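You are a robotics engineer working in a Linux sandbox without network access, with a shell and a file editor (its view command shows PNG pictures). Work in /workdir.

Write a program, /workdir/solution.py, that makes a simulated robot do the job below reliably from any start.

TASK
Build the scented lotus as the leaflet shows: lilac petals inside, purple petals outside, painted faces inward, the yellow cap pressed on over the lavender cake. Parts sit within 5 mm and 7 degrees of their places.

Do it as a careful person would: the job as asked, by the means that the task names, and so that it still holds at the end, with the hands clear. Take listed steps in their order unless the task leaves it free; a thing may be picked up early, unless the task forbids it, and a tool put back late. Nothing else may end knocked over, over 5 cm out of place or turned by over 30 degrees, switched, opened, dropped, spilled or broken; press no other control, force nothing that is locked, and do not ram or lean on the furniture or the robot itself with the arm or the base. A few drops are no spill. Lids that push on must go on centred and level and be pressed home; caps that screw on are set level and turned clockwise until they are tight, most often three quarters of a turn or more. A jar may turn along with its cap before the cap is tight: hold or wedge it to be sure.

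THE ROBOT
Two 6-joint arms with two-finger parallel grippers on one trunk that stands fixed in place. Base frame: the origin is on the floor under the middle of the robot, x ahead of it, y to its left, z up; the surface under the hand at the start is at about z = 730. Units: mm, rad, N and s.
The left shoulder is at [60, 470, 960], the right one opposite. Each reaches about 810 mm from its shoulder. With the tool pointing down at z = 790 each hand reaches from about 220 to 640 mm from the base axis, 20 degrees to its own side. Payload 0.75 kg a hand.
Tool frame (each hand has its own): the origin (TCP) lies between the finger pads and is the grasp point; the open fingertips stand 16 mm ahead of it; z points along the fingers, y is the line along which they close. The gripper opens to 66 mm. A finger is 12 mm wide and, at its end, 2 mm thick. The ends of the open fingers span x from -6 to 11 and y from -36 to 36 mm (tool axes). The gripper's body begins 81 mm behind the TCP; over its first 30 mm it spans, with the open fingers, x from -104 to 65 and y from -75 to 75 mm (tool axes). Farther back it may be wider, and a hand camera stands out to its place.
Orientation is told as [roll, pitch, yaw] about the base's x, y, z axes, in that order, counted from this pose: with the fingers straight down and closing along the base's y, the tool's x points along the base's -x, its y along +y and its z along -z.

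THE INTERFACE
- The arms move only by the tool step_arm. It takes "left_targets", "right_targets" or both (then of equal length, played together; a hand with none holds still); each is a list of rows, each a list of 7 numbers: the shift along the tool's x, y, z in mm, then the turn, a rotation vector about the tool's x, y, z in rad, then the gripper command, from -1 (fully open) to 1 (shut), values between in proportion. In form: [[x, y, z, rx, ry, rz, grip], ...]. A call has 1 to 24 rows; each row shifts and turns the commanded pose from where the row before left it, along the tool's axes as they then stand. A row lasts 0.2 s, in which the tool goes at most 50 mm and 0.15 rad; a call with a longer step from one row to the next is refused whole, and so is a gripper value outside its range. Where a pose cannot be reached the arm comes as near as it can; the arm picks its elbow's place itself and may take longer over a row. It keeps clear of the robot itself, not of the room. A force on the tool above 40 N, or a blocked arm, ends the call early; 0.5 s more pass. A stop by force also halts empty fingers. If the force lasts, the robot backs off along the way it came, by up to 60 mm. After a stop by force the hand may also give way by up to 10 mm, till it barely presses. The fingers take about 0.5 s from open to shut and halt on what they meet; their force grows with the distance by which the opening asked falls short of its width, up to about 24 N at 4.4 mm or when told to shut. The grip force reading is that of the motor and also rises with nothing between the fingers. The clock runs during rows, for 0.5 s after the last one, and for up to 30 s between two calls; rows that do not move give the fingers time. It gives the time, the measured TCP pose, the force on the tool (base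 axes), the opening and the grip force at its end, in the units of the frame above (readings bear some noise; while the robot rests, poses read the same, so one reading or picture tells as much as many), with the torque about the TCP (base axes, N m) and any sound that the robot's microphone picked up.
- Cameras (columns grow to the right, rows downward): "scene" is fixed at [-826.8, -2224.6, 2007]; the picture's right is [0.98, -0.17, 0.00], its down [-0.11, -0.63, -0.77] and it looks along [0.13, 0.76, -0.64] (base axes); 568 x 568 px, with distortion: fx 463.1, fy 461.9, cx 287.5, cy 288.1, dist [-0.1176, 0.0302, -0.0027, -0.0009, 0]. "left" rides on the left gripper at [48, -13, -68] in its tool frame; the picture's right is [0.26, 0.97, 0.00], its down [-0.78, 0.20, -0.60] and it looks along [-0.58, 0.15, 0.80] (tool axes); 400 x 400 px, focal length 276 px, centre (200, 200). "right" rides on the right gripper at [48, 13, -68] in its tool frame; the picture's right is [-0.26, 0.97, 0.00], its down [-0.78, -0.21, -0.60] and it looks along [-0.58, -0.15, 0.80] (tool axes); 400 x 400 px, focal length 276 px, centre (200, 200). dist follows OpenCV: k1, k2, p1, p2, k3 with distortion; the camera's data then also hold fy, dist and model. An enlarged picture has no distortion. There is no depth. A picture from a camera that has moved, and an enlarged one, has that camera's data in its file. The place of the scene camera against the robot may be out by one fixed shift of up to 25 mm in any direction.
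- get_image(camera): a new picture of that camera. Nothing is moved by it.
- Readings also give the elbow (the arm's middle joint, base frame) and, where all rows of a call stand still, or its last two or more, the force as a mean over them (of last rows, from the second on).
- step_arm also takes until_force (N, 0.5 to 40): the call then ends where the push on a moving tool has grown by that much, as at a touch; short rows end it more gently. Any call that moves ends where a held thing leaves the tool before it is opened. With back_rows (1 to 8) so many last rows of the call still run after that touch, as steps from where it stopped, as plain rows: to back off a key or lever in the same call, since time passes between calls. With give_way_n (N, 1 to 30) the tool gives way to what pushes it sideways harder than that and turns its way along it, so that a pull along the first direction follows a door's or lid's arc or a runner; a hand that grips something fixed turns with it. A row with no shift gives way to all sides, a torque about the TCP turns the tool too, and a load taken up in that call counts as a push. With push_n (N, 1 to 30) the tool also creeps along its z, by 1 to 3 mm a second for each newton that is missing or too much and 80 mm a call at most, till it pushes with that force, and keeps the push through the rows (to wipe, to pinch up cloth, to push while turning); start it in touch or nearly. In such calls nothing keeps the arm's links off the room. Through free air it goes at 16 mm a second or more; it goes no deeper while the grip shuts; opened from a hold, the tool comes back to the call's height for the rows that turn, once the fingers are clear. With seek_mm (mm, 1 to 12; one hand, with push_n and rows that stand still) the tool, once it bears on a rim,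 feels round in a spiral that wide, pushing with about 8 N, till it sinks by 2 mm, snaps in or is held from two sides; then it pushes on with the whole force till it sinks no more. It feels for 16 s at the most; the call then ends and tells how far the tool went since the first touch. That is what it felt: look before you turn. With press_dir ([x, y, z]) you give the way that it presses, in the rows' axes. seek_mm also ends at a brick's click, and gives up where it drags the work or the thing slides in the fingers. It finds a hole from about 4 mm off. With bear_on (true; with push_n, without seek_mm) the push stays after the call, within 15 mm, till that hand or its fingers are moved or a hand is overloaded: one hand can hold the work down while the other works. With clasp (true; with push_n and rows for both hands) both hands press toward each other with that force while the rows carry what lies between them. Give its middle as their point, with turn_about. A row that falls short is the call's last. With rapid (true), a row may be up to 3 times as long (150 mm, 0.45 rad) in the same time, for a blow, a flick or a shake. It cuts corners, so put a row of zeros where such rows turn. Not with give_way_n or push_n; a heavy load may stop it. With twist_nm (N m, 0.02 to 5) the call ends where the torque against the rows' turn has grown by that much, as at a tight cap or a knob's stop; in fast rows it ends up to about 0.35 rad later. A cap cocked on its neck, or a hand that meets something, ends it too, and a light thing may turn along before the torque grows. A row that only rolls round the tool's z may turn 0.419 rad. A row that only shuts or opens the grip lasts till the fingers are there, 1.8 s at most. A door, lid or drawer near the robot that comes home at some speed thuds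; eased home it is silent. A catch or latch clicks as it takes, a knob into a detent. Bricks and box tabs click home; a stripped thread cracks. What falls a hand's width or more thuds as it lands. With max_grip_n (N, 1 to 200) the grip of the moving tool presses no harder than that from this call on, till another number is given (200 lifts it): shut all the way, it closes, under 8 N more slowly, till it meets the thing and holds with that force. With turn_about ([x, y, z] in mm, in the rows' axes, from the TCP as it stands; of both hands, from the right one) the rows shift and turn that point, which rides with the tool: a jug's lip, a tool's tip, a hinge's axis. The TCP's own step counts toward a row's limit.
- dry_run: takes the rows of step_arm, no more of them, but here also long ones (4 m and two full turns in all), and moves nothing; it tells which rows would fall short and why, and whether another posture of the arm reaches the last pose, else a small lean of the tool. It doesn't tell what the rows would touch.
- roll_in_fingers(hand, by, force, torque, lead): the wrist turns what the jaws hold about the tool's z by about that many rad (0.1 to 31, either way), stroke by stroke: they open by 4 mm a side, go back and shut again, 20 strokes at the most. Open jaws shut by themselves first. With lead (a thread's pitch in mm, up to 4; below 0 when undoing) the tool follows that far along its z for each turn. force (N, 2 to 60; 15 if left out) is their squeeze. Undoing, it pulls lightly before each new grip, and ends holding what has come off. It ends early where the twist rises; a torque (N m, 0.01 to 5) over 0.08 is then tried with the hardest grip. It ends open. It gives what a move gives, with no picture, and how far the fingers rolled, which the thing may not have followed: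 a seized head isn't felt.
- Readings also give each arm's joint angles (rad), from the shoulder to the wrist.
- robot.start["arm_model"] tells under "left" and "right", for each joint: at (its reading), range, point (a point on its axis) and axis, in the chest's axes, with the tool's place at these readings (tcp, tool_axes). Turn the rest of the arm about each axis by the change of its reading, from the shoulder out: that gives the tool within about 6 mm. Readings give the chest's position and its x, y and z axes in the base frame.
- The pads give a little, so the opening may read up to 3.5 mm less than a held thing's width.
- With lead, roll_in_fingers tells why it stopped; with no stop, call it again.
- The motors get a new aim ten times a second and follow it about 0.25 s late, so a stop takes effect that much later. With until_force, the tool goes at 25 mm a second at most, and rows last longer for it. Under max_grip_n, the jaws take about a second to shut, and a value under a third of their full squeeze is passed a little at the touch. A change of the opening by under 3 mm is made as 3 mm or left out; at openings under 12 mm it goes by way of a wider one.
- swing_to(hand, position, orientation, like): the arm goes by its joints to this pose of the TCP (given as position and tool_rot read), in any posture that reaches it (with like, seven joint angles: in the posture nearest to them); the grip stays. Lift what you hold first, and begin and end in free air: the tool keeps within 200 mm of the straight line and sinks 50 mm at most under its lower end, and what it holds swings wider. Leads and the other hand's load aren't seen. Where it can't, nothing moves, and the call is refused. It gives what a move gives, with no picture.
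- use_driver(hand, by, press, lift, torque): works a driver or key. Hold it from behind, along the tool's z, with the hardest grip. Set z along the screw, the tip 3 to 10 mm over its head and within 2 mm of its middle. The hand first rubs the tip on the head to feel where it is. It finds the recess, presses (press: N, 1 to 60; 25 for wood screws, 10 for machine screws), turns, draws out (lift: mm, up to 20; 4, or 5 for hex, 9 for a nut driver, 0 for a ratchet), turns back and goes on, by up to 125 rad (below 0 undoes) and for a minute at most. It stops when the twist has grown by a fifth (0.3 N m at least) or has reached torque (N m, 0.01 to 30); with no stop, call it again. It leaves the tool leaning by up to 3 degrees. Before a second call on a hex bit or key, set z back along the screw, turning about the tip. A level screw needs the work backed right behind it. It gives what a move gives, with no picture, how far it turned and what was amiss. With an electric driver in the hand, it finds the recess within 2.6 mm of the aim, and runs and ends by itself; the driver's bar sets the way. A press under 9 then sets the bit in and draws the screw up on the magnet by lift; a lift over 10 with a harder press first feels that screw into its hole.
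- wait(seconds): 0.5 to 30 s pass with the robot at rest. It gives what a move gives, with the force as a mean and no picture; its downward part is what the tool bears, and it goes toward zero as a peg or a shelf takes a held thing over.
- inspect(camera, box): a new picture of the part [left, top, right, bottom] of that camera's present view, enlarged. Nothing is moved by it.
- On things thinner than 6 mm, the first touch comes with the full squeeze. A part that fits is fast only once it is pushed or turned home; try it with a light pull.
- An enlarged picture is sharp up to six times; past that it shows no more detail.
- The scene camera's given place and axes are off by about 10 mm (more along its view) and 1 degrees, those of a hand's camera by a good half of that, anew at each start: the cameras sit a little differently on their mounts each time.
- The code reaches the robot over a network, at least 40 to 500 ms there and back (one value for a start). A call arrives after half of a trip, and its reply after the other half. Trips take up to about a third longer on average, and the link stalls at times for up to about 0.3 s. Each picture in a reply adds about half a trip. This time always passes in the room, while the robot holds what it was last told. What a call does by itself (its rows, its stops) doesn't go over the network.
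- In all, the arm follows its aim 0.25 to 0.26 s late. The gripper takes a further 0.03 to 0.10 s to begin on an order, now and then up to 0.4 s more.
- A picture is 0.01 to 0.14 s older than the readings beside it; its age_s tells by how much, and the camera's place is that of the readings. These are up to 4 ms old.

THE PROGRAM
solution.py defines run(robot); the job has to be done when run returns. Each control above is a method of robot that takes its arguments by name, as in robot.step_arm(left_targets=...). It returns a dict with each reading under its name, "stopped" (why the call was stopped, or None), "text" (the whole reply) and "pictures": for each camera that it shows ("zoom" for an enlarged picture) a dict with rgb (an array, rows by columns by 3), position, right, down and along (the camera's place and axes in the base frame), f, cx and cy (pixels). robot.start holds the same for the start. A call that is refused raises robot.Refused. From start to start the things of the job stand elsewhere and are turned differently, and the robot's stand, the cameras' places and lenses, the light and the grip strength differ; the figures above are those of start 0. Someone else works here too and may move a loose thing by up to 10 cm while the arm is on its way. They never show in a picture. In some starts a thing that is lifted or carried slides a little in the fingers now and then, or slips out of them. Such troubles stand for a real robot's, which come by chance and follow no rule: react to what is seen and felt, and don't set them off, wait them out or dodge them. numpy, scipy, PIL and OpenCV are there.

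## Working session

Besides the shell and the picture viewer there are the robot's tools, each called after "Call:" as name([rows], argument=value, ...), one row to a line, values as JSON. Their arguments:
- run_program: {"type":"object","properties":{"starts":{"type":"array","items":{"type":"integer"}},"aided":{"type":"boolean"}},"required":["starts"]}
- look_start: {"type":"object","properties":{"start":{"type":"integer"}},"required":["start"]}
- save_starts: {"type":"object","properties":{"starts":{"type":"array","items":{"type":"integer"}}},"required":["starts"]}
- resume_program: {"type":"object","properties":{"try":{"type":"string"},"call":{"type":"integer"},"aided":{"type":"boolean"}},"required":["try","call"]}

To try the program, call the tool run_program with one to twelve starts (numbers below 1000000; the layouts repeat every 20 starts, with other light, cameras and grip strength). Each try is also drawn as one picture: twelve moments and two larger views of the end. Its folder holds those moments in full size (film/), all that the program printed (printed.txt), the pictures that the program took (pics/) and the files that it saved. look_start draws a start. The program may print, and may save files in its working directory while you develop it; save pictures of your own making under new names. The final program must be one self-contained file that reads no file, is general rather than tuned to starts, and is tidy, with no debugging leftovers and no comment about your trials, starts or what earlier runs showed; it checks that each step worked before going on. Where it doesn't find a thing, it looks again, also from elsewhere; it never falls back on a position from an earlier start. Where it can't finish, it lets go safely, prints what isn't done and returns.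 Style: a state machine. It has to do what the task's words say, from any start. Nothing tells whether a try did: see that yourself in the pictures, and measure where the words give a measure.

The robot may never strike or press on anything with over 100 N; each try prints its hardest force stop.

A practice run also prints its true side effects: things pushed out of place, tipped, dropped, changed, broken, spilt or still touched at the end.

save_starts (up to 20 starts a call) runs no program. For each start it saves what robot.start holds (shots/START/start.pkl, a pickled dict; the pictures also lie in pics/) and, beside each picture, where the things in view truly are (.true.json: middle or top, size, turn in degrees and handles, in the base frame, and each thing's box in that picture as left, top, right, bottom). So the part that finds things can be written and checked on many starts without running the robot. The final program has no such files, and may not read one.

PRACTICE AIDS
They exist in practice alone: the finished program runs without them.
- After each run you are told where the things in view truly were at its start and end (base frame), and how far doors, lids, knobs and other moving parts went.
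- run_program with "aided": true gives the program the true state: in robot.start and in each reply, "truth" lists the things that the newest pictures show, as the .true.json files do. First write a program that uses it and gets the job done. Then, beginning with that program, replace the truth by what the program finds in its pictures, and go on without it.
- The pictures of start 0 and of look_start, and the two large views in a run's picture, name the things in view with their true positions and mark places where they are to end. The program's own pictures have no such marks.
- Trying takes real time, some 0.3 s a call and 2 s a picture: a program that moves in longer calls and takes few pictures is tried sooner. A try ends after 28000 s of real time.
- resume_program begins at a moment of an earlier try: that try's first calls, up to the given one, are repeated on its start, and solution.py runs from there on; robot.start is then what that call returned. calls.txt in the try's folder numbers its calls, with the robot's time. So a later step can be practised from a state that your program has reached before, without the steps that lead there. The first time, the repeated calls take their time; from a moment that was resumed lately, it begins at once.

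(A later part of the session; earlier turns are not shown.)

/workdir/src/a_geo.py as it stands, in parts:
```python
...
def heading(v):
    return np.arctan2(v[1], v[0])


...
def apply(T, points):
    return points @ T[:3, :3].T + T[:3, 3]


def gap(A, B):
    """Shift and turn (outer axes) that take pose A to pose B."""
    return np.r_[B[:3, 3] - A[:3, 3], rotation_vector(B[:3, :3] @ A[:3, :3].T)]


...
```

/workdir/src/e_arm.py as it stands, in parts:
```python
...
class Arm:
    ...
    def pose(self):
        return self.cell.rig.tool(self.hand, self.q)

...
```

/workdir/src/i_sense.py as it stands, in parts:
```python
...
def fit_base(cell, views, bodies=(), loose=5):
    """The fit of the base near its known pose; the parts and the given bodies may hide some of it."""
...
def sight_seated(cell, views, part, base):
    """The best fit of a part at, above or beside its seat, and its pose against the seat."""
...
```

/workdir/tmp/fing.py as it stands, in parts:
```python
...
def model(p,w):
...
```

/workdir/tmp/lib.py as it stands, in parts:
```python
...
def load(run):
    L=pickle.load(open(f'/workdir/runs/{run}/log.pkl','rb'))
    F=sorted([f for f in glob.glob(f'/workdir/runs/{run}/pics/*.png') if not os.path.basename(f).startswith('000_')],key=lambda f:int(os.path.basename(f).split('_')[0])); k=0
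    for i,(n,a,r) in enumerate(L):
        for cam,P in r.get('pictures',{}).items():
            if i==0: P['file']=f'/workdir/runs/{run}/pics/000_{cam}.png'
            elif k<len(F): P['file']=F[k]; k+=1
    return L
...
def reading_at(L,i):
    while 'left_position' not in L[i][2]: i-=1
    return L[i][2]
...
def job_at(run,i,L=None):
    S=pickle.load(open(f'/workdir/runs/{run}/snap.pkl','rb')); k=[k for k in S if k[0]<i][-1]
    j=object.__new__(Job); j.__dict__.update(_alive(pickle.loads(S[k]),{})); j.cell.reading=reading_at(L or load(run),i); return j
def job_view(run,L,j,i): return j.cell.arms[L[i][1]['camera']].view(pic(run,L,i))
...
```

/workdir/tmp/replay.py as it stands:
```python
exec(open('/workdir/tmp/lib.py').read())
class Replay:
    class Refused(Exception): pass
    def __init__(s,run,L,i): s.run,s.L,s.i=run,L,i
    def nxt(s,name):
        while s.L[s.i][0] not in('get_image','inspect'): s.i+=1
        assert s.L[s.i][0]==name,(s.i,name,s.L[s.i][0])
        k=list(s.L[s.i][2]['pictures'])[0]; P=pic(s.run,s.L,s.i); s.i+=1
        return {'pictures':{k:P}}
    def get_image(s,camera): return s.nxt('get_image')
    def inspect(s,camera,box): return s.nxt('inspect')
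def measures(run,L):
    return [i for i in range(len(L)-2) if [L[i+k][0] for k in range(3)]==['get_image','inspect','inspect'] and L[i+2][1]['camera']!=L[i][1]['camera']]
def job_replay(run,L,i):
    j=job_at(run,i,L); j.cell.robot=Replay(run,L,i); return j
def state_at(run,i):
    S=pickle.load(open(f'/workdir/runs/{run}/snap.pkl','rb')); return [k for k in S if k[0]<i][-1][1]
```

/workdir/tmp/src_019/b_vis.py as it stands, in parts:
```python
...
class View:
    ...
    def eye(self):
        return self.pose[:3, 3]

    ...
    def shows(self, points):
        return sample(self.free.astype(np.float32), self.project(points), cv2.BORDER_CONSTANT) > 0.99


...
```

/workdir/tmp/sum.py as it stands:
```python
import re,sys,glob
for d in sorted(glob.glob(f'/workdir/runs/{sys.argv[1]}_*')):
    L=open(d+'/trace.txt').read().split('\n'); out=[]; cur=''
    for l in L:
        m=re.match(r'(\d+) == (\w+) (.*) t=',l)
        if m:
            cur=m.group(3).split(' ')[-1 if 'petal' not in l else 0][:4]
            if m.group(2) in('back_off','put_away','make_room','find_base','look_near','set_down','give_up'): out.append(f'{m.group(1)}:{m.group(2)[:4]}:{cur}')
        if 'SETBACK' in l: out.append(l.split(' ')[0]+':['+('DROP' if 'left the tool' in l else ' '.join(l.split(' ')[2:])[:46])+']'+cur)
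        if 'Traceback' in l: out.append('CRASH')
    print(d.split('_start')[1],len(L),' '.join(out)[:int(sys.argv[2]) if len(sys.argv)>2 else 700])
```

Call:
run_program(starts=[140,141,144,145,146,147,148,149,151,154,155,156])

```text
start 140: the program ran to its end; ended at 1299 s after 650 calls; force stops 0; side effects: none; picture: runs/026_start140/film.png
truly, at the start (base frame, mm): scent cup middle [455.0, 189.0, 752.0], turned 164.0 degrees; lavender cake middle [514.0, 219.0, 754.0], turned 73.0 degrees; lilac petal middle [308.0, 255.0, 810.0], turned -90.0 degrees; lilac petal middle [368.0, 292.0, 810.0], turned -90.0 degrees; lilac petal middle [428.0, 329.0, 810.0], turned -90.0 degrees; lilac petal middle [488.0, 366.0, 810.0], turned -90.0 degrees; lilac petal middle [548.0, 403.0, 810.0], turned -90.0 degrees; purple petal middle [301.0, -195.0, 825.0], turned -90.0 degrees; purple petal middle [361.0, -232.0, 825.0], turned -90.0 degrees; purple petal middle [421.0, -269.0, 825.0], turned -90.0 degrees; purple petal middle [481.0, -306.0, 825.0], turned -90.0 degrees; purple petal middle [541.0, -343.0, 825.0], turned -90.0 degrees; flower heart cap middle [329.0, -321.0, 754.0], turned -47.0 degrees; lotus base middle [465.0, 30.0, 764.0], turned -90.0 degrees; grey craft board middle [430.0, 30.0, 744.0], turned -90.0 degrees
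truly, at the end (base frame, mm): scent cup middle [466.0, 27.0, 776.0], turned -178.0 degrees; lilac petal middle [422.0, 60.0, 833.0], turned 54.0 degrees; lilac petal middle [422.0, -4.0, 833.0], turned 126.0 degrees; lilac petal middle [483.0, -25.0, 833.0], turned -162.0 degrees; lilac petal middle [521.0, 27.0, 833.0], turned -90.0 degrees; lilac petal middle [484.0, 79.0, 833.0], turned -18.0 degrees; purple petal middle [353.0, 28.0, 835.0], turned 90.0 degrees; purple petal middle [431.0, 136.0, 835.0], turned 18.0 degrees; purple petal middle [559.0, 93.0, 836.0], turned -54.0 degrees; purple petal middle [558.0, -39.0, 835.0], turned -126.0 degrees; purple petal middle [431.0, -81.0, 835.0], turned 162.0 degrees; flower heart cap middle [466.0, 27.0, 798.0], turned -108.0 degrees
The lotus is built.
last: 649 == stop purple petal t=1293 built 13

start 141: the program ran to its end; ended at 1393 s after 689 calls; force stops 0; side effects: none; picture: runs/026_start141/film.png
truly, at the start (base frame, mm): scent cup middle [314.0, 340.0, 752.0], turned -128.0 degrees; lavender cake middle [349.0, 220.0, 754.0], turned -21.0 degrees; lilac petal middle [308.0, 255.0, 810.0], turned -90.0 degrees; lilac petal middle [368.0, 292.0, 810.0], turned -90.0 degrees; lilac petal middle [428.0, 329.0, 810.0], turned -90.0 degrees; lilac petal middle [488.0, 366.0, 810.0], turned -90.0 degrees; lilac petal middle [548.0, 403.0, 810.0], turned -90.0 degrees; purple petal middle [301.0, -195.0, 825.0], turned -90.0 degrees; purple petal middle [361.0, -232.0, 825.0], turned -90.0 degrees; purple petal middle [421.0, -269.0, 825.0], turned -90.0 degrees; purple petal middle [481.0, -306.0, 825.0], turned -90.0 degrees; purple petal middle [541.0, -343.0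, 825.0], turned -90.0 degrees; flower heart cap middle [465.0, -132.0, 754.0], turned -61.0 degrees; lotus base middle [465.0, 30.0, 764.0], turned -90.0 degrees; grey craft board middle [430.0, 30.0, 744.0], turned -90.0 degrees; scented lotus leaflet middle [742.0, 123.0, 863.0], turned -89.0 degrees
truly, at the end (base frame, mm): scent cup middle [465.0, 27.0, 776.0], turned -43.0 degrees; lilac petal middle [420.0, 59.0, 833.0], turned 54.0 degrees; lilac petal middle [420.0, -6.0, 833.0], turned 126.0 degrees; lilac petal middle [481.0, -26.0, 833.0], turned -162.0 degrees; lilac petal middle [519.0, 27.0, 833.0], turned -90.0 degrees; lilac petal middle [482.0, 78.0, 833.0], turned -18.0 degrees; purple petal middle [351.0, 27.0, 835.0], turned 90.0 degrees; purple petal middle [429.0, 135.0, 835.0], turned 18.0 degrees; purple petal middle [557.0, 93.0, 835.0], turned -54.0 degrees; purple petal middle [556.0, -40.0, 835.0], turned -126.0 degrees; purple petal middle [429.0, -82.0, 835.0], turned 162.0 degrees; flower heart cap middle [465.0, 27.0, 798.0], turned -87.0 degrees
The lotus is built.
last: 688 == stop purple petal t=1387 built 13

start 144: the program ran to its end; ended at 1478 s after 649 calls; force stops 0; side effects: none; picture: runs/026_start144/film.png
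truly, at the start (base frame, mm): scent cup middle [394.0, 392.0, 752.0], turned -175.0 degrees; lilac petal middle [308.0, 255.0, 810.0], turned -90.0 degrees; lilac petal middle [368.0, 292.0, 810.0], turned -90.0 degrees; lilac petal middle [428.0, 329.0, 810.0], turned -90.0 degrees; lilac petal middle [488.0, 366.0, 810.0], turned -90.0 degrees; lilac petal middle [548.0, 403.0, 810.0], turned -90.0 degrees; purple petal middle [301.0, -195.0, 825.0], turned -90.0 degrees; purple petal middle [361.0, -232.0, 825.0], turned -90.0 degrees; purple petal middle [421.0, -269.0, 825.0], turned -90.0 degrees; purple petal middle [481.0, -306.0, 825.0], turned -90.0 degrees; purple petal middle [541.0, -343.0, 825.0], turned -90.0 degrees; flower heart cap middle [460.0, -181.0, 754.0], turned -175.0 degrees; lotus base middle [465.0, 30.0, 764.0], turned -90.0 degrees; grey craft board middle [430.0, 30.0, 744.0], turned -90.0 degrees; scented lotus leaflet middle [761.0, 49.0, 863.0], turned -78.0 degrees
truly, at the end (base frame, mm): scent cup middle [464.0, 28.0, 776.0], turned -75.0 degrees; lilac petal middle [419.0, 60.0, 833.0], turned 53.0 degrees; lilac petal middle [419.0, -4.0, 833.0], turned 125.0 degrees; lilac petal middle [480.0, -25.0, 833.0], turned -163.0 degrees; lilac petal middle [518.0, 27.0, 833.0], turned -91.0 degrees; lilac petal middle [481.0, 80.0, 833.0], turned -19.0 degrees; purple petal middle [350.0, 28.0, 835.0], turned 89.0 degrees; purple petal middle [429.0, 136.0, 835.0], turned 17.0 degrees; purple petal middle [556.0, 93.0, 836.0], turned -55.0 degrees; purple petal middle [555.0, -40.0, 835.0], turned -127.0 degrees; purple petal middle [428.0, -80.0, 835.0], turned 161.0 degrees; flower heart cap middle [464.0, 28.0, 798.0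], turned 4.0 degrees
The lotus is built.
last: 648 == stop purple petal t=1471 built 13

start 145: the program ran to its end; ended at 1524 s after 689 calls; force stops 0; side effects: none; picture: runs/026_start145/film.png
truly, at the start (base frame, mm): scent cup middle [596.0, 365.0, 752.0], turned 36.0 degrees; lavender cake middle [446.0, 266.0, 754.0], turned 36.0 degrees; lilac petal middle [308.0, 305.0, 810.0], turned -90.0 degrees; lilac petal middle [368.0, 342.0, 810.0], turned -90.0 degrees; lilac petal middle [428.0, 379.0, 810.0], turned -90.0 degrees; lilac petal middle [487.0, 416.0, 810.0], turned -90.0 degrees; lilac petal middle [548.0, 453.0, 810.0], turned -90.0 degrees; purple petal middle [301.0, -145.0, 825.0], turned -90.0 degrees; purple petal middle [361.0, -182.0, 825.0], turned -90.0 degrees; purple petal middle [421.0, -219.0, 825.0], turned -90.0 degrees; purple petal middle [481.0, -256.0, 825.0], turned -90.0 degrees; purple petal middle [541.0, -293.0, 825.0], turned -90.0 degrees; flower heart cap middle [382.0, -109.0, 754.0], turned 110.0 degrees; lotus base middle [465.0, 80.0, 764.0], turned -90.0 degrees; grey craft board middle [430.0, 80.0, 744.0], turned -90.0 degrees; scented lotus leaflet middle [756.0, 15.0, 863.0], turned -88.0 degrees
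truly, at the end (base frame, mm): scent cup middle [465.0, 77.0, 776.0], turned 13.0 degrees; lilac petal middle [421.0, 109.0, 833.0], turned 54.0 degrees; lilac petal middle [421.0, 44.0, 833.0], turned 126.0 degrees; lilac petal middle [482.0, 25.0, 833.0], turned -162.0 degrees; lilac petal middle [520.0, 76.0, 833.0], turned -90.0 degrees; lilac petal middle [482.0, 129.0, 833.0], turned -18.0 degrees; purple petal middle [352.0, 77.0, 835.0], turned 90.0 degrees; purple petal middle [430.0, 185.0, 835.0], turned 18.0 degrees; purple petal middle [557.0, 143.0, 835.0], turned -54.0 degrees; purple petal middle [557.0, 10.0, 835.0], turned -126.0 degrees; purple petal middle [430.0, -31.0, 835.0], turned 162.0 degrees; flower heart cap middle [465.0, 77.0, 798.0], turned -100.0 degrees
The lotus is built.
last: 688 == stop purple petal t=1518 built 13

start 146: the program ran to its end; ended at 1391 s after 728 calls; force stops 0; side effects: none; picture: runs/026_start146/film.png
truly, at the start (base frame, mm): scent cup middle [518.0, 260.0, 752.0], turned -35.0 degrees; lavender cake middle [654.0, 215.0, 754.0], turned -48.0 degrees; lilac petal middle [408.0, 255.0, 810.0], turned -90.0 degrees; lilac petal middle [468.0, 292.0, 810.0], turned -90.0 degrees; lilac petal middle [528.0, 329.0, 810.0], turned -90.0 degrees; lilac petal middle [588.0, 366.0, 810.0], turned -90.0 degrees; lilac petal middle [648.0, 403.0, 810.0], turned -90.0 degrees; purple petal middle [401.0, -195.0, 825.0], turned -90.0 degrees; purple petal middle [461.0, -232.0, 825.0], turned -90.0 degrees; purple petal middle [521.0, -269.0, 825.0], turned -90.0 degrees; purple petal middle [581.0, -306.0, 825.0], turned -90.0 degrees; purple petal middle [641.0, -343.0, 825.0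], turned -90.0 degrees; flower heart cap middle [562.0, 186.0, 754.0], turned -30.0 degrees; grey craft board middle [530.0, 30.0, 744.0], turned -90.0 degrees; lotus base middle [565.0, 30.0, 764.0], turned -90.0 degrees
truly, at the end (base frame, mm): scent cup middle [567.0, 27.0, 776.0], turned 157.0 degrees; lilac petal middle [524.0, 59.0, 833.0], turned 54.0 degrees; lilac petal middle [523.0, -5.0, 833.0], turned 126.0 degrees; lilac petal middle [584.0, -26.0, 833.0], turned -162.0 degrees; lilac petal middle [622.0, 26.0, 833.0], turned -90.0 degrees; lilac petal middle [585.0, 78.0, 833.0], turned -18.0 degrees; purple petal middle [454.0, 27.0, 835.0], turned 90.0 degrees; purple petal middle [533.0, 135.0, 835.0], turned 18.0 degrees; purple petal middle [663.0, 90.0, 836.0], turned -56.0 degrees; purple petal middle [659.0, -41.0, 835.0], turned -126.0 degrees; purple petal middle [532.0, -81.0, 835.0], turned 162.0 degrees; flower heart cap middle [567.0, 27.0, 798.0], turned 21.0 degrees
Setback: the left arm cannot reach along its line None
The lotus is built.
last: 726 == stop purple petal t=1381 built 13

start 147: the program ran to its end; ended at 1473 s after 716 calls; force stops 0; side effects: none; picture: runs/026_start147/film.png
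truly, at the start (base frame, mm): scent cup middle [329.0, 434.0, 752.0], turned 54.0 degrees; lavender cake middle [593.0, 223.0, 754.0], turned 37.0 degrees; lilac petal middle [308.0, 305.0, 810.0], turned -90.0 degrees; lilac petal middle [368.0, 342.0, 810.0], turned -90.0 degrees; lilac petal middle [428.0, 379.0, 810.0], turned -90.0 degrees; lilac petal middle [487.0, 416.0, 810.0], turned -90.0 degrees; lilac petal middle [548.0, 453.0, 810.0], turned -90.0 degrees; purple petal middle [301.0, -145.0, 825.0], turned -90.0 degrees; purple petal middle [361.0, -182.0, 825.0], turned -90.0 degrees; purple petal middle [421.0, -219.0, 825.0], turned -90.0 degrees; purple petal middle [481.0, -256.0, 825.0], turned -90.0 degrees; purple petal middle [541.0, -293.0, 825.0], turned -90.0 degrees; flower heart cap middle [550.0, -208.0, 754.0], turned -3.0 degrees; lotus base middle [465.0, 80.0, 764.0], turned -90.0 degrees; grey craft board middle [430.0, 80.0, 744.0], turned -90.0 degrees; scented lotus leaflet middle [745.0, 56.0, 863.0], turned -89.0 degrees
truly, at the end (base frame, mm): scent cup middle [466.0, 81.0, 776.0], turned -86.0 degrees; lilac petal middle [421.0, 113.0, 833.0], turned 54.0 degrees; lilac petal middle [421.0, 49.0, 833.0], turned 126.0 degrees; lilac petal middle [483.0, 29.0, 833.0], turned -162.0 degrees; lilac petal middle [521.0, 81.0, 833.0], turned -90.0 degrees; lilac petal middle [483.0, 133.0, 833.0], turned -18.0 degrees; purple petal middle [352.0, 81.0, 835.0], turned 90.0 degrees; purple petal middle [431.0, 189.0, 835.0], turned 18.0 degrees; purple petal middle [558.0, 147.0, 835.0], turned -54.0 degrees; purple petal middle [558.0, 14.0, 835.0], turned -126.0 degrees; purple petal middle [431.0, -27.0, 835.0], turned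 162.0 degrees; flower heart cap middle [466.0, 81.0, 798.0], turned 97.0 degrees
The lotus is built.
last: 715 == stop purple petal t=1467 built 13

start 148: the program ran to its end; ended at 1503 s after 715 calls; force stops 0; side effects: none; picture: runs/026_start148/film.png
truly, at the start (base frame, mm): scent cup middle [361.0, 367.0, 752.0], turned -36.0 degrees; lavender cake middle [593.0, 341.0, 754.0], turned -20.0 degrees; lilac petal middle [308.0, 255.0, 810.0], turned -90.0 degrees; lilac petal middle [368.0, 292.0, 810.0], turned -90.0 degrees; lilac petal middle [428.0, 329.0, 810.0], turned -90.0 degrees; lilac petal middle [488.0, 366.0, 810.0], turned -90.0 degrees; lilac petal middle [548.0, 403.0, 810.0], turned -90.0 degrees; purple petal middle [301.0, -195.0, 825.0], turned -90.0 degrees; purple petal middle [361.0, -232.0, 825.0], turned -90.0 degrees; purple petal middle [421.0, -269.0, 825.0], turned -90.0 degrees; purple petal middle [481.0, -306.0, 825.0], turned -90.0 degrees; purple petal middle [541.0, -343.0, 825.0], turned -90.0 degrees; flower heart cap middle [295.0, 4.0, 754.0], turned -91.0 degrees; lotus base middle [465.0, 30.0, 764.0], turned -90.0 degrees; grey craft board middle [430.0, 30.0, 744.0], turned -90.0 degrees; scented lotus leaflet middle [758.0, 83.0, 863.0], turned -88.0 degrees
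truly, at the end (base frame, mm): scent cup middle [464.0, 29.0, 776.0], turned 15.0 degrees; lilac petal middle [419.0, 61.0, 833.0], turned 54.0 degrees; lilac petal middle [419.0, -3.0, 833.0], turned 126.0 degrees; lilac petal middle [481.0, -22.0, 833.0], turned -162.0 degrees; lilac petal middle [518.0, 30.0, 833.0], turned -90.0 degrees; lilac petal middle [480.0, 82.0, 833.0], turned -18.0 degrees; purple petal middle [350.0, 29.0, 835.0], turned 90.0 degrees; purple petal middle [428.0, 137.0, 835.0], turned 18.0 degrees; purple petal middle [555.0, 97.0, 836.0], turned -54.0 degrees; purple petal middle [556.0, -37.0, 835.0], turned -126.0 degrees; purple petal middle [429.0, -79.0, 835.0], turned 162.0 degrees; flower heart cap middle [464.0, 29.0, 798.0], turned -70.0 degrees
Setback: the lavender cake is not between the fingers None
The lotus is built.
last: 713 == stop purple petal t=1495 built 13

start 149: the program ran to its end; ended at 1536 s after 713 calls; force stops 0; side effects: none; picture: runs/026_start149/film.png
truly, at the start (base frame, mm): scent cup middle [399.0, 386.0, 752.0], turned 84.0 degrees; lavender cake middle [495.0, 474.0, 745.0], turned -6.0 degrees; lilac petal middle [358.0, 255.0, 810.0], turned -90.0 degrees; lilac petal middle [418.0, 292.0, 810.0], turned -90.0 degrees; lilac petal middle [478.0, 329.0, 810.0], turned -90.0 degrees; lilac petal middle [538.0, 366.0, 810.0], turned -90.0 degrees; lilac petal middle [598.0, 403.0, 810.0], turned -90.0 degrees; purple petal middle [351.0, -195.0, 825.0], turned -90.0 degrees; purple petal middle [411.0, -232.0, 825.0], turned -90.0 degrees; purple petal middle [471.0, -269.0, 825.0], turned -90.0 degrees; purple petal middle [531.0, -306.0, 825.0], turned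 -90.0 degrees; purple petal middle [591.0, -343.0, 825.0], turned -90.0 degrees; flower heart cap middle [450.0, -136.0, 754.0], turned 36.0 degrees; grey craft board middle [480.0, 30.0, 744.0], turned -90.0 degrees; lotus base middle [515.0, 30.0, 764.0], turned -90.0 degrees
truly, at the end (base frame, mm): scent cup middle [516.0, 25.0, 776.0], turned 121.0 degrees; lilac petal middle [471.0, 58.0, 833.0], turned 53.0 degrees; lilac petal middle [471.0, -6.0, 833.0], turned 125.0 degrees; lilac petal middle [532.0, -27.0, 833.0], turned -163.0 degrees; lilac petal middle [570.0, 25.0, 833.0], turned -91.0 degrees; lilac petal middle [532.0, 77.0, 833.0], turned -19.0 degrees; purple petal middle [402.0, 26.0, 835.0], turned 89.0 degrees; purple petal middle [481.0, 134.0, 835.0], turned 17.0 degrees; purple petal middle [608.0, 91.0, 836.0], turned -55.0 degrees; purple petal middle [607.0, -42.0, 835.0], turned -127.0 degrees; purple petal middle [480.0, -83.0, 835.0], turned 162.0 degrees; flower heart cap middle [516.0, 25.0, 798.0], turned 166.0 degrees
The lotus is built.
last: 712 == stop purple petal t=1531 built 13

start 151: the program ran to its end; ended at 1467 s after 709 calls; force stops 0; side effects: none; picture: runs/026_start151/film.png
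truly, at the start (base frame, mm): scent cup middle [347.0, 142.0, 752.0], turned -92.0 degrees; lavender cake middle [419.0, 289.0, 754.0], turned -6.0 degrees; lilac petal middle [358.0, 305.0, 810.0], turned -90.0 degrees; lilac petal middle [418.0, 342.0, 810.0], turned -90.0 degrees; lilac petal middle [478.0, 379.0, 810.0], turned -90.0 degrees; lilac petal middle [538.0, 416.0, 810.0], turned -90.0 degrees; lilac petal middle [598.0, 453.0, 810.0], turned -90.0 degrees; purple petal middle [351.0, -145.0, 825.0], turned -90.0 degrees; purple petal middle [411.0, -182.0, 825.0], turned -90.0 degrees; purple petal middle [471.0, -219.0, 825.0], turned -90.0 degrees; purple petal middle [531.0, -256.0, 825.0], turned -90.0 degrees; purple petal middle [591.0, -293.0, 825.0], turned -90.0 degrees; flower heart cap middle [582.0, -189.0, 754.0], turned 171.0 degrees; lotus base middle [515.0, 80.0, 764.0], turned -90.0 degrees; grey craft board middle [480.0, 80.0, 744.0], turned -90.0 degrees; scented lotus leaflet middle [797.0, 140.0, 863.0], turned -98.0 degrees
truly, at the end (base frame, mm): scent cup middle [518.0, 76.0, 776.0], turned 127.0 degrees; lilac petal middle [474.0, 109.0, 833.0], turned 53.0 degrees; lilac petal middle [473.0, 45.0, 833.0], turned 125.0 degrees; lilac petal middle [534.0, 24.0, 833.0], turned -163.0 degrees; lilac petal middle [573.0, 76.0, 833.0], turned -91.0 degrees; lilac petal middle [536.0, 128.0, 833.0], turned -19.0 degrees; purple petal middle [404.0, 78.0, 835.0], turned 89.0 degrees; purple petal middle [484.0, 185.0, 835.0], turned 17.0 degrees; purple petal middle [613.0, 139.0, 836.0], turned -57.0 degrees; purple petal middle [609.0, 9.0, 835.0], turned -127.0 degrees; purple petal middle [482.0, -32.0, 835.0],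 turned 161.0 degrees; flower heart cap middle [518.0, 76.0, 798.0], turned -60.0 degrees
The lotus is built.
last: 708 == stop purple petal t=1461 built 13

start 154: the program ran to its end; ended at 1867 s after 904 calls; force stops 0; side effects: none; picture: runs/026_start154/film.png
truly, at the start (base frame, mm): scent cup middle [525.0, 261.0, 752.0], turned 78.0 degrees; lavender cake middle [730.0, 375.0, 745.0], turned 96.0 degrees; lilac petal middle [408.0, 255.0, 810.0], turned -90.0 degrees; lilac petal middle [468.0, 292.0, 810.0], turned -90.0 degrees; lilac petal middle [528.0, 329.0, 810.0], turned -90.0 degrees; lilac petal middle [588.0, 366.0, 810.0], turned -90.0 degrees; lilac petal middle [648.0, 403.0, 810.0], turned -90.0 degrees; purple petal middle [401.0, -195.0, 825.0], turned -90.0 degrees; purple petal middle [461.0, -232.0, 825.0], turned -90.0 degrees; purple petal middle [521.0, -269.0, 825.0], turned -90.0 degrees; purple petal middle [581.0, -306.0, 825.0], turned -90.0 degrees; purple petal middle [641.0, -343.0, 825.0], turned -90.0 degrees; flower heart cap middle [589.0, -140.0, 754.0], turned -51.0 degrees; grey craft board middle [530.0, 30.0, 744.0], turned -90.0 degrees; lotus base middle [565.0, 30.0, 764.0], turned -90.0 degrees
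truly, at the end (base frame, mm): scent cup middle [569.0, 28.0, 776.0], turned -101.0 degrees; lilac petal middle [524.0, -4.0, 833.0], turned 125.0 degrees; lilac petal middle [585.0, -25.0, 833.0], turned -163.0 degrees; lilac petal middle [624.0, 27.0, 833.0], turned -91.0 degrees; lilac petal middle [587.0, 79.0, 833.0], turned -19.0 degrees; lilac petal middle [525.0, 60.0, 833.0], turned 53.0 degrees; purple petal middle [455.0, 28.0, 835.0], turned 89.0 degrees; purple petal middle [535.0, 136.0, 835.0], turned 17.0 degrees; purple petal middle [663.0, 91.0, 836.0], turned -56.0 degrees; purple petal middle [660.0, -40.0, 835.0], turned -127.0 degrees; purple petal middle [533.0, -81.0, 835.0], turned 161.0 degrees; flower heart cap middle [569.0, 28.0, 798.0], turned 21.0 degrees
Setback: the left arm cannot reach along its line None
The lotus is built.
last: 902 == stop purple petal t=1858 built 13

start 155: the program ran to its end; ended at 1366 s after 639 calls; force stops 0; side effects: none; picture: runs/026_start155/film.png
truly, at the start (base frame, mm): scent cup middle [581.0, 316.0, 752.0], turned -86.0 degrees; lavender cake middle [504.0, 431.0, 754.0], turned -22.0 degrees; lilac petal middle [308.0, 255.0, 810.0], turned -90.0 degrees; lilac petal middle [368.0, 292.0, 810.0], turned -90.0 degrees; lilac petal middle [428.0, 329.0, 810.0], turned -90.0 degrees; lilac petal middle [488.0, 366.0, 810.0], turned -90.0 degrees; lilac petal middle [548.0, 403.0, 810.0], turned -90.0 degrees; purple petal middle [301.0, -195.0, 825.0], turned -90.0 degrees; purple petal middle [361.0, -232.0, 825.0], turned -90.0 degrees; purple petal middle [421.0, -269.0, 825.0], turned -90.0 degrees; purple petal middle [481.0, -306.0, 825.0], turned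 -90.0 degrees; purple petal middle [541.0, -343.0, 825.0], turned -90.0 degrees; flower heart cap middle [477.0, -169.0, 754.0], turned -175.0 degrees; lotus base middle [465.0, 30.0, 764.0], turned -90.0 degrees; grey craft board middle [430.0, 30.0, 744.0], turned -90.0 degrees; scented lotus leaflet middle [726.0, 2.0, 863.0], turned -90.0 degrees
truly, at the end (base frame, mm): scent cup middle [466.0, 30.0, 776.0], turned -126.0 degrees; lilac petal middle [421.0, 61.0, 833.0], turned 54.0 degrees; lilac petal middle [422.0, -3.0, 833.0], turned 126.0 degrees; lilac petal middle [483.0, -23.0, 833.0], turned -162.0 degrees; lilac petal middle [521.0, 30.0, 833.0], turned -90.0 degrees; lilac petal middle [482.0, 81.0, 833.0], turned -18.0 degrees; purple petal middle [352.0, 29.0, 835.0], turned 90.0 degrees; purple petal middle [430.0, 137.0, 835.0], turned 18.0 degrees; purple petal middle [558.0, 96.0, 835.0], turned -54.0 degrees; purple petal middle [558.0, -37.0, 835.0], turned -126.0 degrees; purple petal middle [431.0, -79.0, 835.0], turned 162.0 degrees; flower heart cap middle [466.0, 30.0, 798.0], turned 76.0 degrees
The lotus is built.
last: 637 == stop purple petal t=1358 built 13

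start 156: the program ran to its end; ended at 1239 s after 641 calls; force stops 0; side effects: none; picture: runs/026_start156/film.png
truly, at the start (base frame, mm): scent cup middle [353.0, -134.0, 752.0], turned 170.0 degrees; lavender cake middle [539.0, 278.0, 754.0], turned -149.0 degrees; lilac petal middle [308.0, 255.0, 810.0], turned -90.0 degrees; lilac petal middle [368.0, 292.0, 810.0], turned -90.0 degrees; lilac petal middle [428.0, 329.0, 810.0], turned -90.0 degrees; lilac petal middle [488.0, 366.0, 810.0], turned -90.0 degrees; lilac petal middle [548.0, 403.0, 810.0], turned -90.0 degrees; purple petal middle [301.0, -195.0, 825.0], turned -90.0 degrees; purple petal middle [361.0, -232.0, 825.0], turned -90.0 degrees; purple petal middle [421.0, -269.0, 825.0], turned -90.0 degrees; purple petal middle [481.0, -306.0, 825.0], turned -90.0 degrees; purple petal middle [541.0, -343.0, 825.0], turned -90.0 degrees; flower heart cap middle [362.0, -347.0, 754.0], turned 93.0 degrees; lotus base middle [465.0, 30.0, 764.0], turned -90.0 degrees; grey craft board middle [430.0, 30.0, 744.0], turned -90.0 degrees
truly, at the end (base frame, mm): scent cup middle [464.0, 27.0, 776.0], turned -34.0 degrees; lilac petal middle [420.0, 60.0, 833.0], turned 53.0 degrees; lilac petal middle [419.0, -4.0, 833.0], turned 125.0 degrees; lilac petal middle [480.0, -25.0, 833.0], turned -163.0 degrees; lilac petal middle [519.0, 27.0, 833.0], turned -91.0 degrees; lilac petal middle [482.0, 79.0, 833.0], turned -19.0 degrees; purple petal middle [351.0, 29.0, 835.0], turned 89.0 degrees; purple petal middle [430.0, 136.0, 835.0], turned 17.0 degrees; purple petal middle [557.0, 93.0, 835.0], turned -55.0 degrees; purple petal middle [555.0, -40.0, 835.0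], turned -127.0 degrees; purple petal middle [428.0, -80.0, 835.0], turned 161.0 degrees; flower heart cap middle [464.0, 27.0, 798.0], turned 31.0 degrees
The lotus is built.
last: 639 == stop purple petal t=1232 built 13
```

```bash
cd /workdir && python3 tmp/sum.py 026 900; ls start0 start0/pics shots/0/pics; head -c 1500 shots/0/pics/000_left.true.json; grep -l "place\|end" shots/0/pics/*.json | head
```

```text
140 570 165:back:lila 379:back:lila
141 599 226:back:lila 234:back:lila 436:back:purp 497:back:purp
144 544 
145 575 381:back:lila 590:back:purp
146 617 79:back:cup 80:[the left arm cannot reach along its line]cup 82:put_:cup 180:back:cap 681:back:purp 690:back:purp
147 600 233:back:lila 443:back:purp
148 590 75:back:cup 79:put_:cup 151:[the lavender cake is not between the fingers]cake
149 578 105:set_:cake 404:back:lila
151 590 141:set_:cap 491:back:purp 608:back:purp
154 840 81:back:cup 82:[the left arm cannot reach along its line]cup 84:put_:cup 137:make:cake 164:back:lila 171:back:lila 178:back:lila 185:back:lila 187:put_:lila 200:back:lila 209:back:lila 218:back:lila 227:back:lila 229:put_:lila 240:back:lila 249:back:lila 258:back:lila 297:set_:cake 434:back:lila 492:back:lila 635:back:purp 642:back:purp 649:back:purp
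155 543 
156 544 
shots/0/pics:
000_left.json
000_left.png
000_left.true.json
000_right.json
000_right.png
000_right.true.json
000_scene.json
000_scene.png
000_scene.true.json

start0:
pics

start0/pics:
000_left.json
000_left.png
000_right.json
000_right.png
000_scene.json
000_scene.png
{"time_s": 0.0, "things": [{"name": "scent cup", "centre": [455.0, 189.0, 752.0], "size": [42.0, 42.0, 26.0], "yaw": 164.0, "tilt": 0, "foot_top_z": [739.0, 765.0], "box": [134, 92, 164, 125]}, {"name": "lavender cake", "centre": [514.0, 219.0, 754.0], "size": [30.0, 30.0, 30.0], "yaw": 73.0, "tilt": 0, "foot_top_z": [739.0, 769.0], "box": [153, 137, 173, 162]}, {"name": "lilac petal", "centre": [308.0, 255.0, 810.0], "size": [43.0, 4.0, 134.0], "yaw": -90.0, "tilt": 2, "foot_top_z": [743.0, 877.0], "box": [203, 0, 245, 22]}, {"name": "lilac petal", "centre": [368.0, 292.0, 810.0], "size": [43.0, 4.0, 134.0], "yaw": -90.0, "tilt": 2, "foot_top_z": [743.0, 877.0], "box": [222, 59, 258, 102]}, {"name": "lilac petal", "centre": [428.0, 329.0, 810.0], "size": [43.0, 4.0, 134.0], "yaw": -90.0, "tilt": 2, "foot_top_z": [743.0, 877.0], "box": [236, 110, 268, 160]}, {"name": "lilac petal", "centre": [488.0, 366.0, 810.0], "size": [43.0, 4.0, 134.0], "yaw": -90.0, "tilt": 2, "foot_top_z": [743.0, 877.0], "box": [247, 153, 276, 205]}, {"name": "lilac petal", "centre": [548.0, 403.0, 810.0], "size": [43.0, 4.0, 134.0], "yaw": -90.0, "tilt": 2, "foot_top_z": [743.0, 877.0], "box": [256, 194, 283, 240]}, {"name": "purple petal", "centre": [301.0, -195.0, 825.0], "size": [54.0, 4.0, 164.0], "yaw": -90.0, "tilt": 3, "foot_top_z": [743.0, 907.0]}, {"name": "purple petal", "centre": [361.0, -232.0, 825.0], "size": [54.0, 4.0, 164.0], "yaw": -90.0, "tilt": 3, "foot_top_z": [743.0, 907.0]}, {"nshots/0/pics/000_left.true.json
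shots/0/pics/000_right.true.json
shots/0/pics/000_scene.true.json
```

View /workdir/start0/pics/000_right.png

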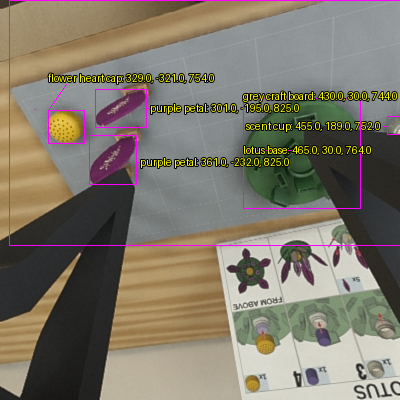

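```bash
cd /workdir && for s in 151 146 149 140; do echo $s; grep "seated purple\|pressed\|== review\|^[0-9]* grasp" runs/026_start$s/trace.txt | tail -n 26 | cut -c1-110; done
```

```text
151
305 pressed [-0.2  0.4 -0.1] [-0.4  0.3 57. ]
329 grasp left [ 0.   0.1 -1. ] 0.89 34 [484.5 102.6 770.3]
354 pressed [-0.2 -0.6  0.1] [-0.5  0.4 57. ]
378 grasp left [ 0.   0.1 -1. ] 0.40 34 [484.7 105.  770.3]
406 pressed [-0.1 -0.8 -1.4] [-0.5  0.7 57. ]
416 grasp right [ 0.  -0.2 -1. ] 2.63 34 [493.1  20.  770.3]
442 pressed [0.3 0.  1.8] [-0.2  0.8 57. ]
452 seated purple petal 0.67 276 [ 0.   0.4 -0.2  0.5  2.3 -1.6]
469 grasp right [ 0.  -0.2 -1. ] 2.34 34 [495.   16.2 770.3]
506 pressed [-0.1  0.4  1.1] [-0.6  0.4 57. ]
516 seated purple petal 0.66 278 [-0.   0.6  0.1  0.8  2.1 -1.7]
532 grasp right [ 0.  -0.2 -1. ] 2.45 34 [493.9  15.  770.3]
560 pressed [0.1 0.2 1.9] [-1.3  0.3 57. ]
570 seated purple petal 0.66 276 [-0.   0.6  0.1  0.8  2.  -1.8]
586 grasp right [ 0.  -0.2 -1. ] 2.54 34 [494.7  18.1 770.3]
623 pressed [-0.1  0.3  1.3] [-0.6  0.5 57. ]
633 seated purple petal 0.66 276 [-0.   0.6  0.   0.7  2.1 -1.8]
664 grasp right [ 0.  -0.1 -1. ] 0.36 34 [494.5  14.7 770.3]
691 pressed [-0.   0.5  1.5] [-0.4  0.1 57. ]
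701 seated purple petal 0.65 276 [-0.1  0.6  0.   0.8  2.2 -2. ]
701 == review purple petal t=1443
708 seated purple petal 0.68 284 [-0.   0.5  0.9  1.6  1.2 -1.8]
708 seated purple petal 0.80 196 [-0.3  0.1 -0.5  0.1  2.7  0.7]
708 seated purple petal 0.71 170 [-0.9  0.4  1.2  0.2  4.7 -0.1]
708 seated purple petal 0.79 210 [-0.2  0.9 -0.1  3.3  3.2 -0.3]
708 seated purple petal 0.63 296 [-0.4  0.7  3.6 -1.5  2.4 -1.8]
146
325 pressed [ 0.1 -0.7  0.3] [-0.6  0.5 57. ]
349 grasp left [ 0.   0.1 -1. ] 1.81 34 [531.7  53.7 769.2]
375 pressed [-0.3  0.7  1.3] [-0.4 -0.1 57. ]
399 grasp left [ 0.   0.1 -1. ] 0.92 34 [529.1  52.8 769.2]
424 pressed [-1.1 -0.3  1.9] [ 0.3  0.  57. ]
434 grasp right [ 0.  -0.1 -1. ] 1.23 34 [537.2 -31.2 769.2]
460 pressed [0.4 0.4 1.7] [-0.9  0.4 57. ]
470 seated purple petal 0.69 282 [ 0.1  0.6  0.9  0.6  2.  -1.5]
487 grasp right [ 0.  -0.2 -1. ] 2.85 34 [534.4 -33.9 769.2]
517 pressed [-0.1  0.2  1.6] [-1.1  0.1 57. ]
527 seated purple petal 0.70 286 [ 0.   0.4  1.4  0.8  1.6 -1.6]
542 grasp right [ 0.  -0.2 -1. ] 2.58 34 [532.2 -32.3 769.2]
571 pressed [0.  0.3 1.5] [-0.2  0.5 57. ]
581 seated purple petal 0.66 288 [-0.3  0.3  3.2  0.9  2.7  1.8]
596 grasp right [ 0.  -0.1 -1. ] 1.91 34 [534.5 -32.3 769.2]
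623 pressed [-0.   0.4  1.1] [-0.6  0.3 57. ]
633 seated purple petal 0.69 282 [ 0.1  0.6  1.   0.7  1.8 -1.7]
661 grasp right [ 0.   0.1 -1. ] 0.64 34 [540.9 -36.6 769.2]
704 pressed [-2.1  1.4  0.4] [ 0.4 -0.  57. ]
714 seated purple petal 0.65 276 [-0.1  0.6 -0.3  0.5  2.2 -2.2]
714 == review purple petal t=1358
720 seated purple petal 0.69 276 [ 0.4  0.3 -0.1 -0.5  1.9  1.1]
720 seated purple petal 0.79 210 [ 0.1  0.6  0.5  2.7  1.7 -0.6]
720 seated purple petal 0.67 213 [-0.8  0.1  2.2 -0.1  4.2  0.4]
720 seated purple petal 0.68 284 [-0.1  0.4  1.2  1.4  1.3 -1.9]
720 seated purple petal 0.83 152 [-0.4  0.9  1.   0.9  2.  -0.8]
149
418 pressed [-0.3  0.3  0.7] [-0.4  0.1 57. ]
429 grasp right [ 0.  -0.1 -1. ] 1.47 34 [488.5 -32.8 770.4]
457 pressed [0.2 0.3 2.7] [-1.   0.7 57. ]
468 seated purple petal 0.66 276 [-0.   0.7  0.1  1.   2.  -1.8]
484 grasp right [ 0.  -0.2 -1. ] 2.58 34 [489.6 -36.5 770.4]
511 pressed [-0.   0.3  1.8] [-0.5 -0.  57. ]
522 seated purple petal 0.66 276 [-0.1  0.8  0.6  1.4  1.8 -2.1]
538 grasp right [ 0.  -0.2 -1. ] 2.43 34 [491.4 -38.4 770.4]
564 pressed [ 0.1 -0.3  2.1] [-1.4  0.2 57. ]
575 seated purple petal 0.66 276 [-0.   0.7  0.1  0.9  2.  -1.9]
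592 grasp right [ 0.  -0.2 -1. ] 2.42 34 [496.  -38.5 770.4]
618 pressed [ 0.2 -1.3  2.5] [-0.9  0.7 57. ]
629 seated purple petal 0.66 276 [-0.   0.7  0.3  0.9  2.  -1.9]
646 grasp right [ 0.  -0.1 -1. ] 0.38 34 [494.1 -39.8 770.4]
673 pressed [0.4 0.4 1.3] [-0.9  0.2 57. ]
684 seated purple petal 0.67 276 [-0.   0.7  0.1  0.9  2.1 -1.7]
684 == review purple petal t=1468
691 seated purple petal 0.62 294 [-0.   0.7  3.1 -1.3  2.4 -1.4]
691 seated purple petal 0.63 296 [-0.   0.4  3.8  2.1  1.7  0.9]
691 seated purple petal 0.70 222 [ 0.1  0.3 -0.1  0.1  2.2  0.6]
691 seated purple petal 0.81 194 [-0.6 -0.1 -0.9 -0.5  5.3  0.1]
691 seated purple petal 0.69 178 [-0.3  0.1 -0.1 -0.2  4.6  0. ]
697 seated purple petal 0.64 290 [ 0.2 -0.   6.  -0.1  1.4  1.8]
703 seated purple petal 0.84 192 [-0.6 -0.2 -1.3 -0.7  5.5 -0.7]
708 seated purple petal 0.65 300 [-0.3 -0.2  4.1  1.5  2.5  1.6]
712 seated purple petal 0.65 276 [-0.1  0.8 -0.1  0.8  2.2 -2. ]
140
284 pressed [-0.3 -0.9 -1.5] [-0.1  0.4 57. ]
308 grasp left [ 0.   0.1 -1. ] 1.15 34 [433.7  51.3 769.8]
333 pressed [-0.8 -0.3 -1.1] [ 0.5  0.4 57. ]
358 grasp left [ 0.   0.1 -1. ] 0.39 34 [433.4  49.4 769.8]
392 pressed [ 0.  -0.2 -0.6] [-0.1  0.3 57. ]
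402 grasp right [ 0.  -0.2 -1. ] 2.55 34 [442.2 -35.1 769.9]
429 pressed [-0.1  0.2  0.6] [-1.  -0.2 57. ]
439 seated purple petal 0.74 272 [-0.4  0.6  1.5  0.7  2.3  0.5]
454 grasp right [ 0.  -0.2 -1. ] 2.86 34 [443.9 -37.4 769.9]
480 pressed [-0.   0.3  0.3] [-0.2  0.2 57. ]
490 seated purple petal 0.74 266 [-0.1  0.5  0.4  0.3  3.   1.2]
505 grasp right [ 0.  -0.2 -1. ] 2.63 34 [444.2 -36.9 769.9]
532 pressed [-0.   0.2 -0. ] [-1.1 -0.4 57. ]
541 seated purple petal 0.74 266 [-0.2  0.5  0.9  0.4  2.5  0.8]
556 grasp right [ 0.  -0.2 -1. ] 2.58 34 [443.7 -37.4 769.9]
581 pressed [ 0.2 -0.1  1.4] [-1.8  0.1 57. ]
590 seated purple petal 0.74 268 [-0.2  0.5  1.1  0.7  2.2  0.3]
605 grasp right [ 0.  -0.1 -1. ] 0.45 34 [445.2 -38.5 769.9]
633 pressed [-0.2 -0.2  1.4] [-0.2  0.3 57. ]
643 seated purple petal 0.75 266 [-0.1  0.4  0.5  0.2  3.2  1.4]
643 == review purple petal t=1278
649 seated purple petal 0.69 248 [-0.2  0.3  2.8  2.5 -0.1 -1.2]
649 seated purple petal 0.70 278 [ 0.3  0.6 -0.1 -0.6  1.9  1.2]
649 seated purple petal 0.73 178 [-1.1  0.7  2.5  0.2  4.4  0.2]
649 seated purple petal 0.79 230 [-0.1  0.2 -0.2  0.1  2.2 -1.1]
649 seated purple petal 0.79 198 [-0.3  0.5  0.2  0.5  1.4  0.6]
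```

```bash
cd /workdir && cat > tmp/h4.py <<'E'
exec(open('/workdir/tmp/replay.py').read())
np.set_printoptions(precision=1)
run=sys.argv[1]; L=load(run)
for i in range(int(sys.argv[2]),len(L)):
    if L[i][0] not in('get_image','inspect'): continue
    j=job_at(run,i+3 if state_at(run,i)=='turn_base' and state_at(run,i+1)!='turn_base' else i,L); j.cell.reading=reading_at(L,i); c=j.cell; v=job_view(run,L,j,i)
    f=fit_base(c,[v])
    if f.match<0.55: continue
    out=[]
    for k,p in enumerate(c.parts[8:]):
        if p.fitted and v.shows(apply(f.pose@p.seat,p.model.points)).mean()>0.7:
            fit,e=sight_seated(c,[v],p,f.pose); g=gap(np.eye(4),e)
            out.append(f'{k}@{np.degrees(heading((f.pose@p.seat)[:,0])):.0f}: {fit.match:.2f} {apply(e,150*Z)[:2]}')
    print(i,state_at(run,i),L[i][1]['camera'][0],*out,sep=' | ')
E
python3 tmp/h4.py 026_start151 555
```

```text
558 | press | r
559 | press | r
560 | press | l
569 | check | r
570 | check | r
576 | turn_base | l | 4@-36: 0.86 [8.9 0.7]
586 | turn_base | l | 4@36: 0.82 [5.4 2.5]
602 | align | r | 2@108: 0.86 [ 6.9 -0.7]
603 | align | r
604 | align | l
611 | align | r | 2@108: 0.86 [ 7.5 -0.6]
612 | align | r
613 | align | l
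621 | press | r
622 | press | r
623 | press | l
632 | check | r | 3@-36: 0.77 [ 6.1 -1.4]
633 | check | r
638 | turn_base | l | 4@36: 0.83 [7.2 1.2]
654 | turn_base | r | 3@-11: 0.53 [-0.5 -3.3]
664 | turn_base | r | 3@36: 0.85 [  3.3 -11.5]
680 | align | r | 4@108: 0.86 [ 7.8 -1.3]
681 | align | r
682 | align | l
689 | press | r
690 | press | r
691 | press | l
700 | check | r | 1@-36: 0.76 [7.4 0.7] | 2@180: 0.61 [5.3 1.5]
701 | check | r
707 | review | l | 0@-109: 0.67 [ 7.4 -3. ] | 1@-37: 0.79 [ 4.9 -0.9] | 2@179: 0.74 [12.1  0.4] | 3@36: 0.81 [ 5.9 -7.2] | 4@107: 0.65 [9.  1.4]
708 | review | l | 0@-109: 0.69 [-0.5 -6.4] | 1@-37: 0.77 [ 3.6 -0.6] | 2@179: 0.68 [8.6 0.4] | 3@35: 0.79 [ 3.6 -6. ] | 4@107: 0.69 [1.5 5.6]
```

```bash
cd /workdir && ls && wc -l src/*.py solution.py && cat build.sh && ls tmp | head -100
```

```text
build.sh
dev
pics
runs
shots
solution.py
src
start0
tmp
   154 src/a_geo.py
   169 src/b_vis.py
   219 src/c_parts.py
    90 src/d_rig.py
   329 src/e_arm.py
   171 src/f_cell.py
    98 src/g_find.py
   250 src/h_plan.py
   175 src/i_sense.py
   616 src/j_job.py
    68 src/x_dbg.py
  2339 solution.py
  4678 total
#!/bin/bash
# usage: build.sh [python lines appended]
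cd /workdir; cat src/[a-x]_*.py > solution.py; for l in "$@"; do echo "$l" >> solution.py; done; python3 -c "import ast;ast.parse(open('solution.py').read())"; wc -l solution.py
V.pkl
ba.py
cal.py
cupviews.pkl
d1.py
d2.py
extra.py
fing.py
fing2.py
fing3.py
fit.pkl
fit.py
fit2.pkl
fit2.py
fr.py
h1.py
h2.py
h3.py
h4.py
lib.py
m.png
m2.png
mont.py
o1.py
o1.txt
o2.txt
o_left.png
o_right.png
paint.py
pet.py
plan1.py
plan2.py
plan3.py
r1.py
r2.py
replay.py
s1.py
s2.py
s3.py
s4.py
s5.py
s6.py
src_019
sub.py
sum.py
t.py
t2.py
t3.py
t4.py
t5.py
tr.py
v.py
v0.png
v1.png
v10.png
v2.png
v3.png
v4.png
v5.png
v6.png
v7.png
v8.png
v9.png
```

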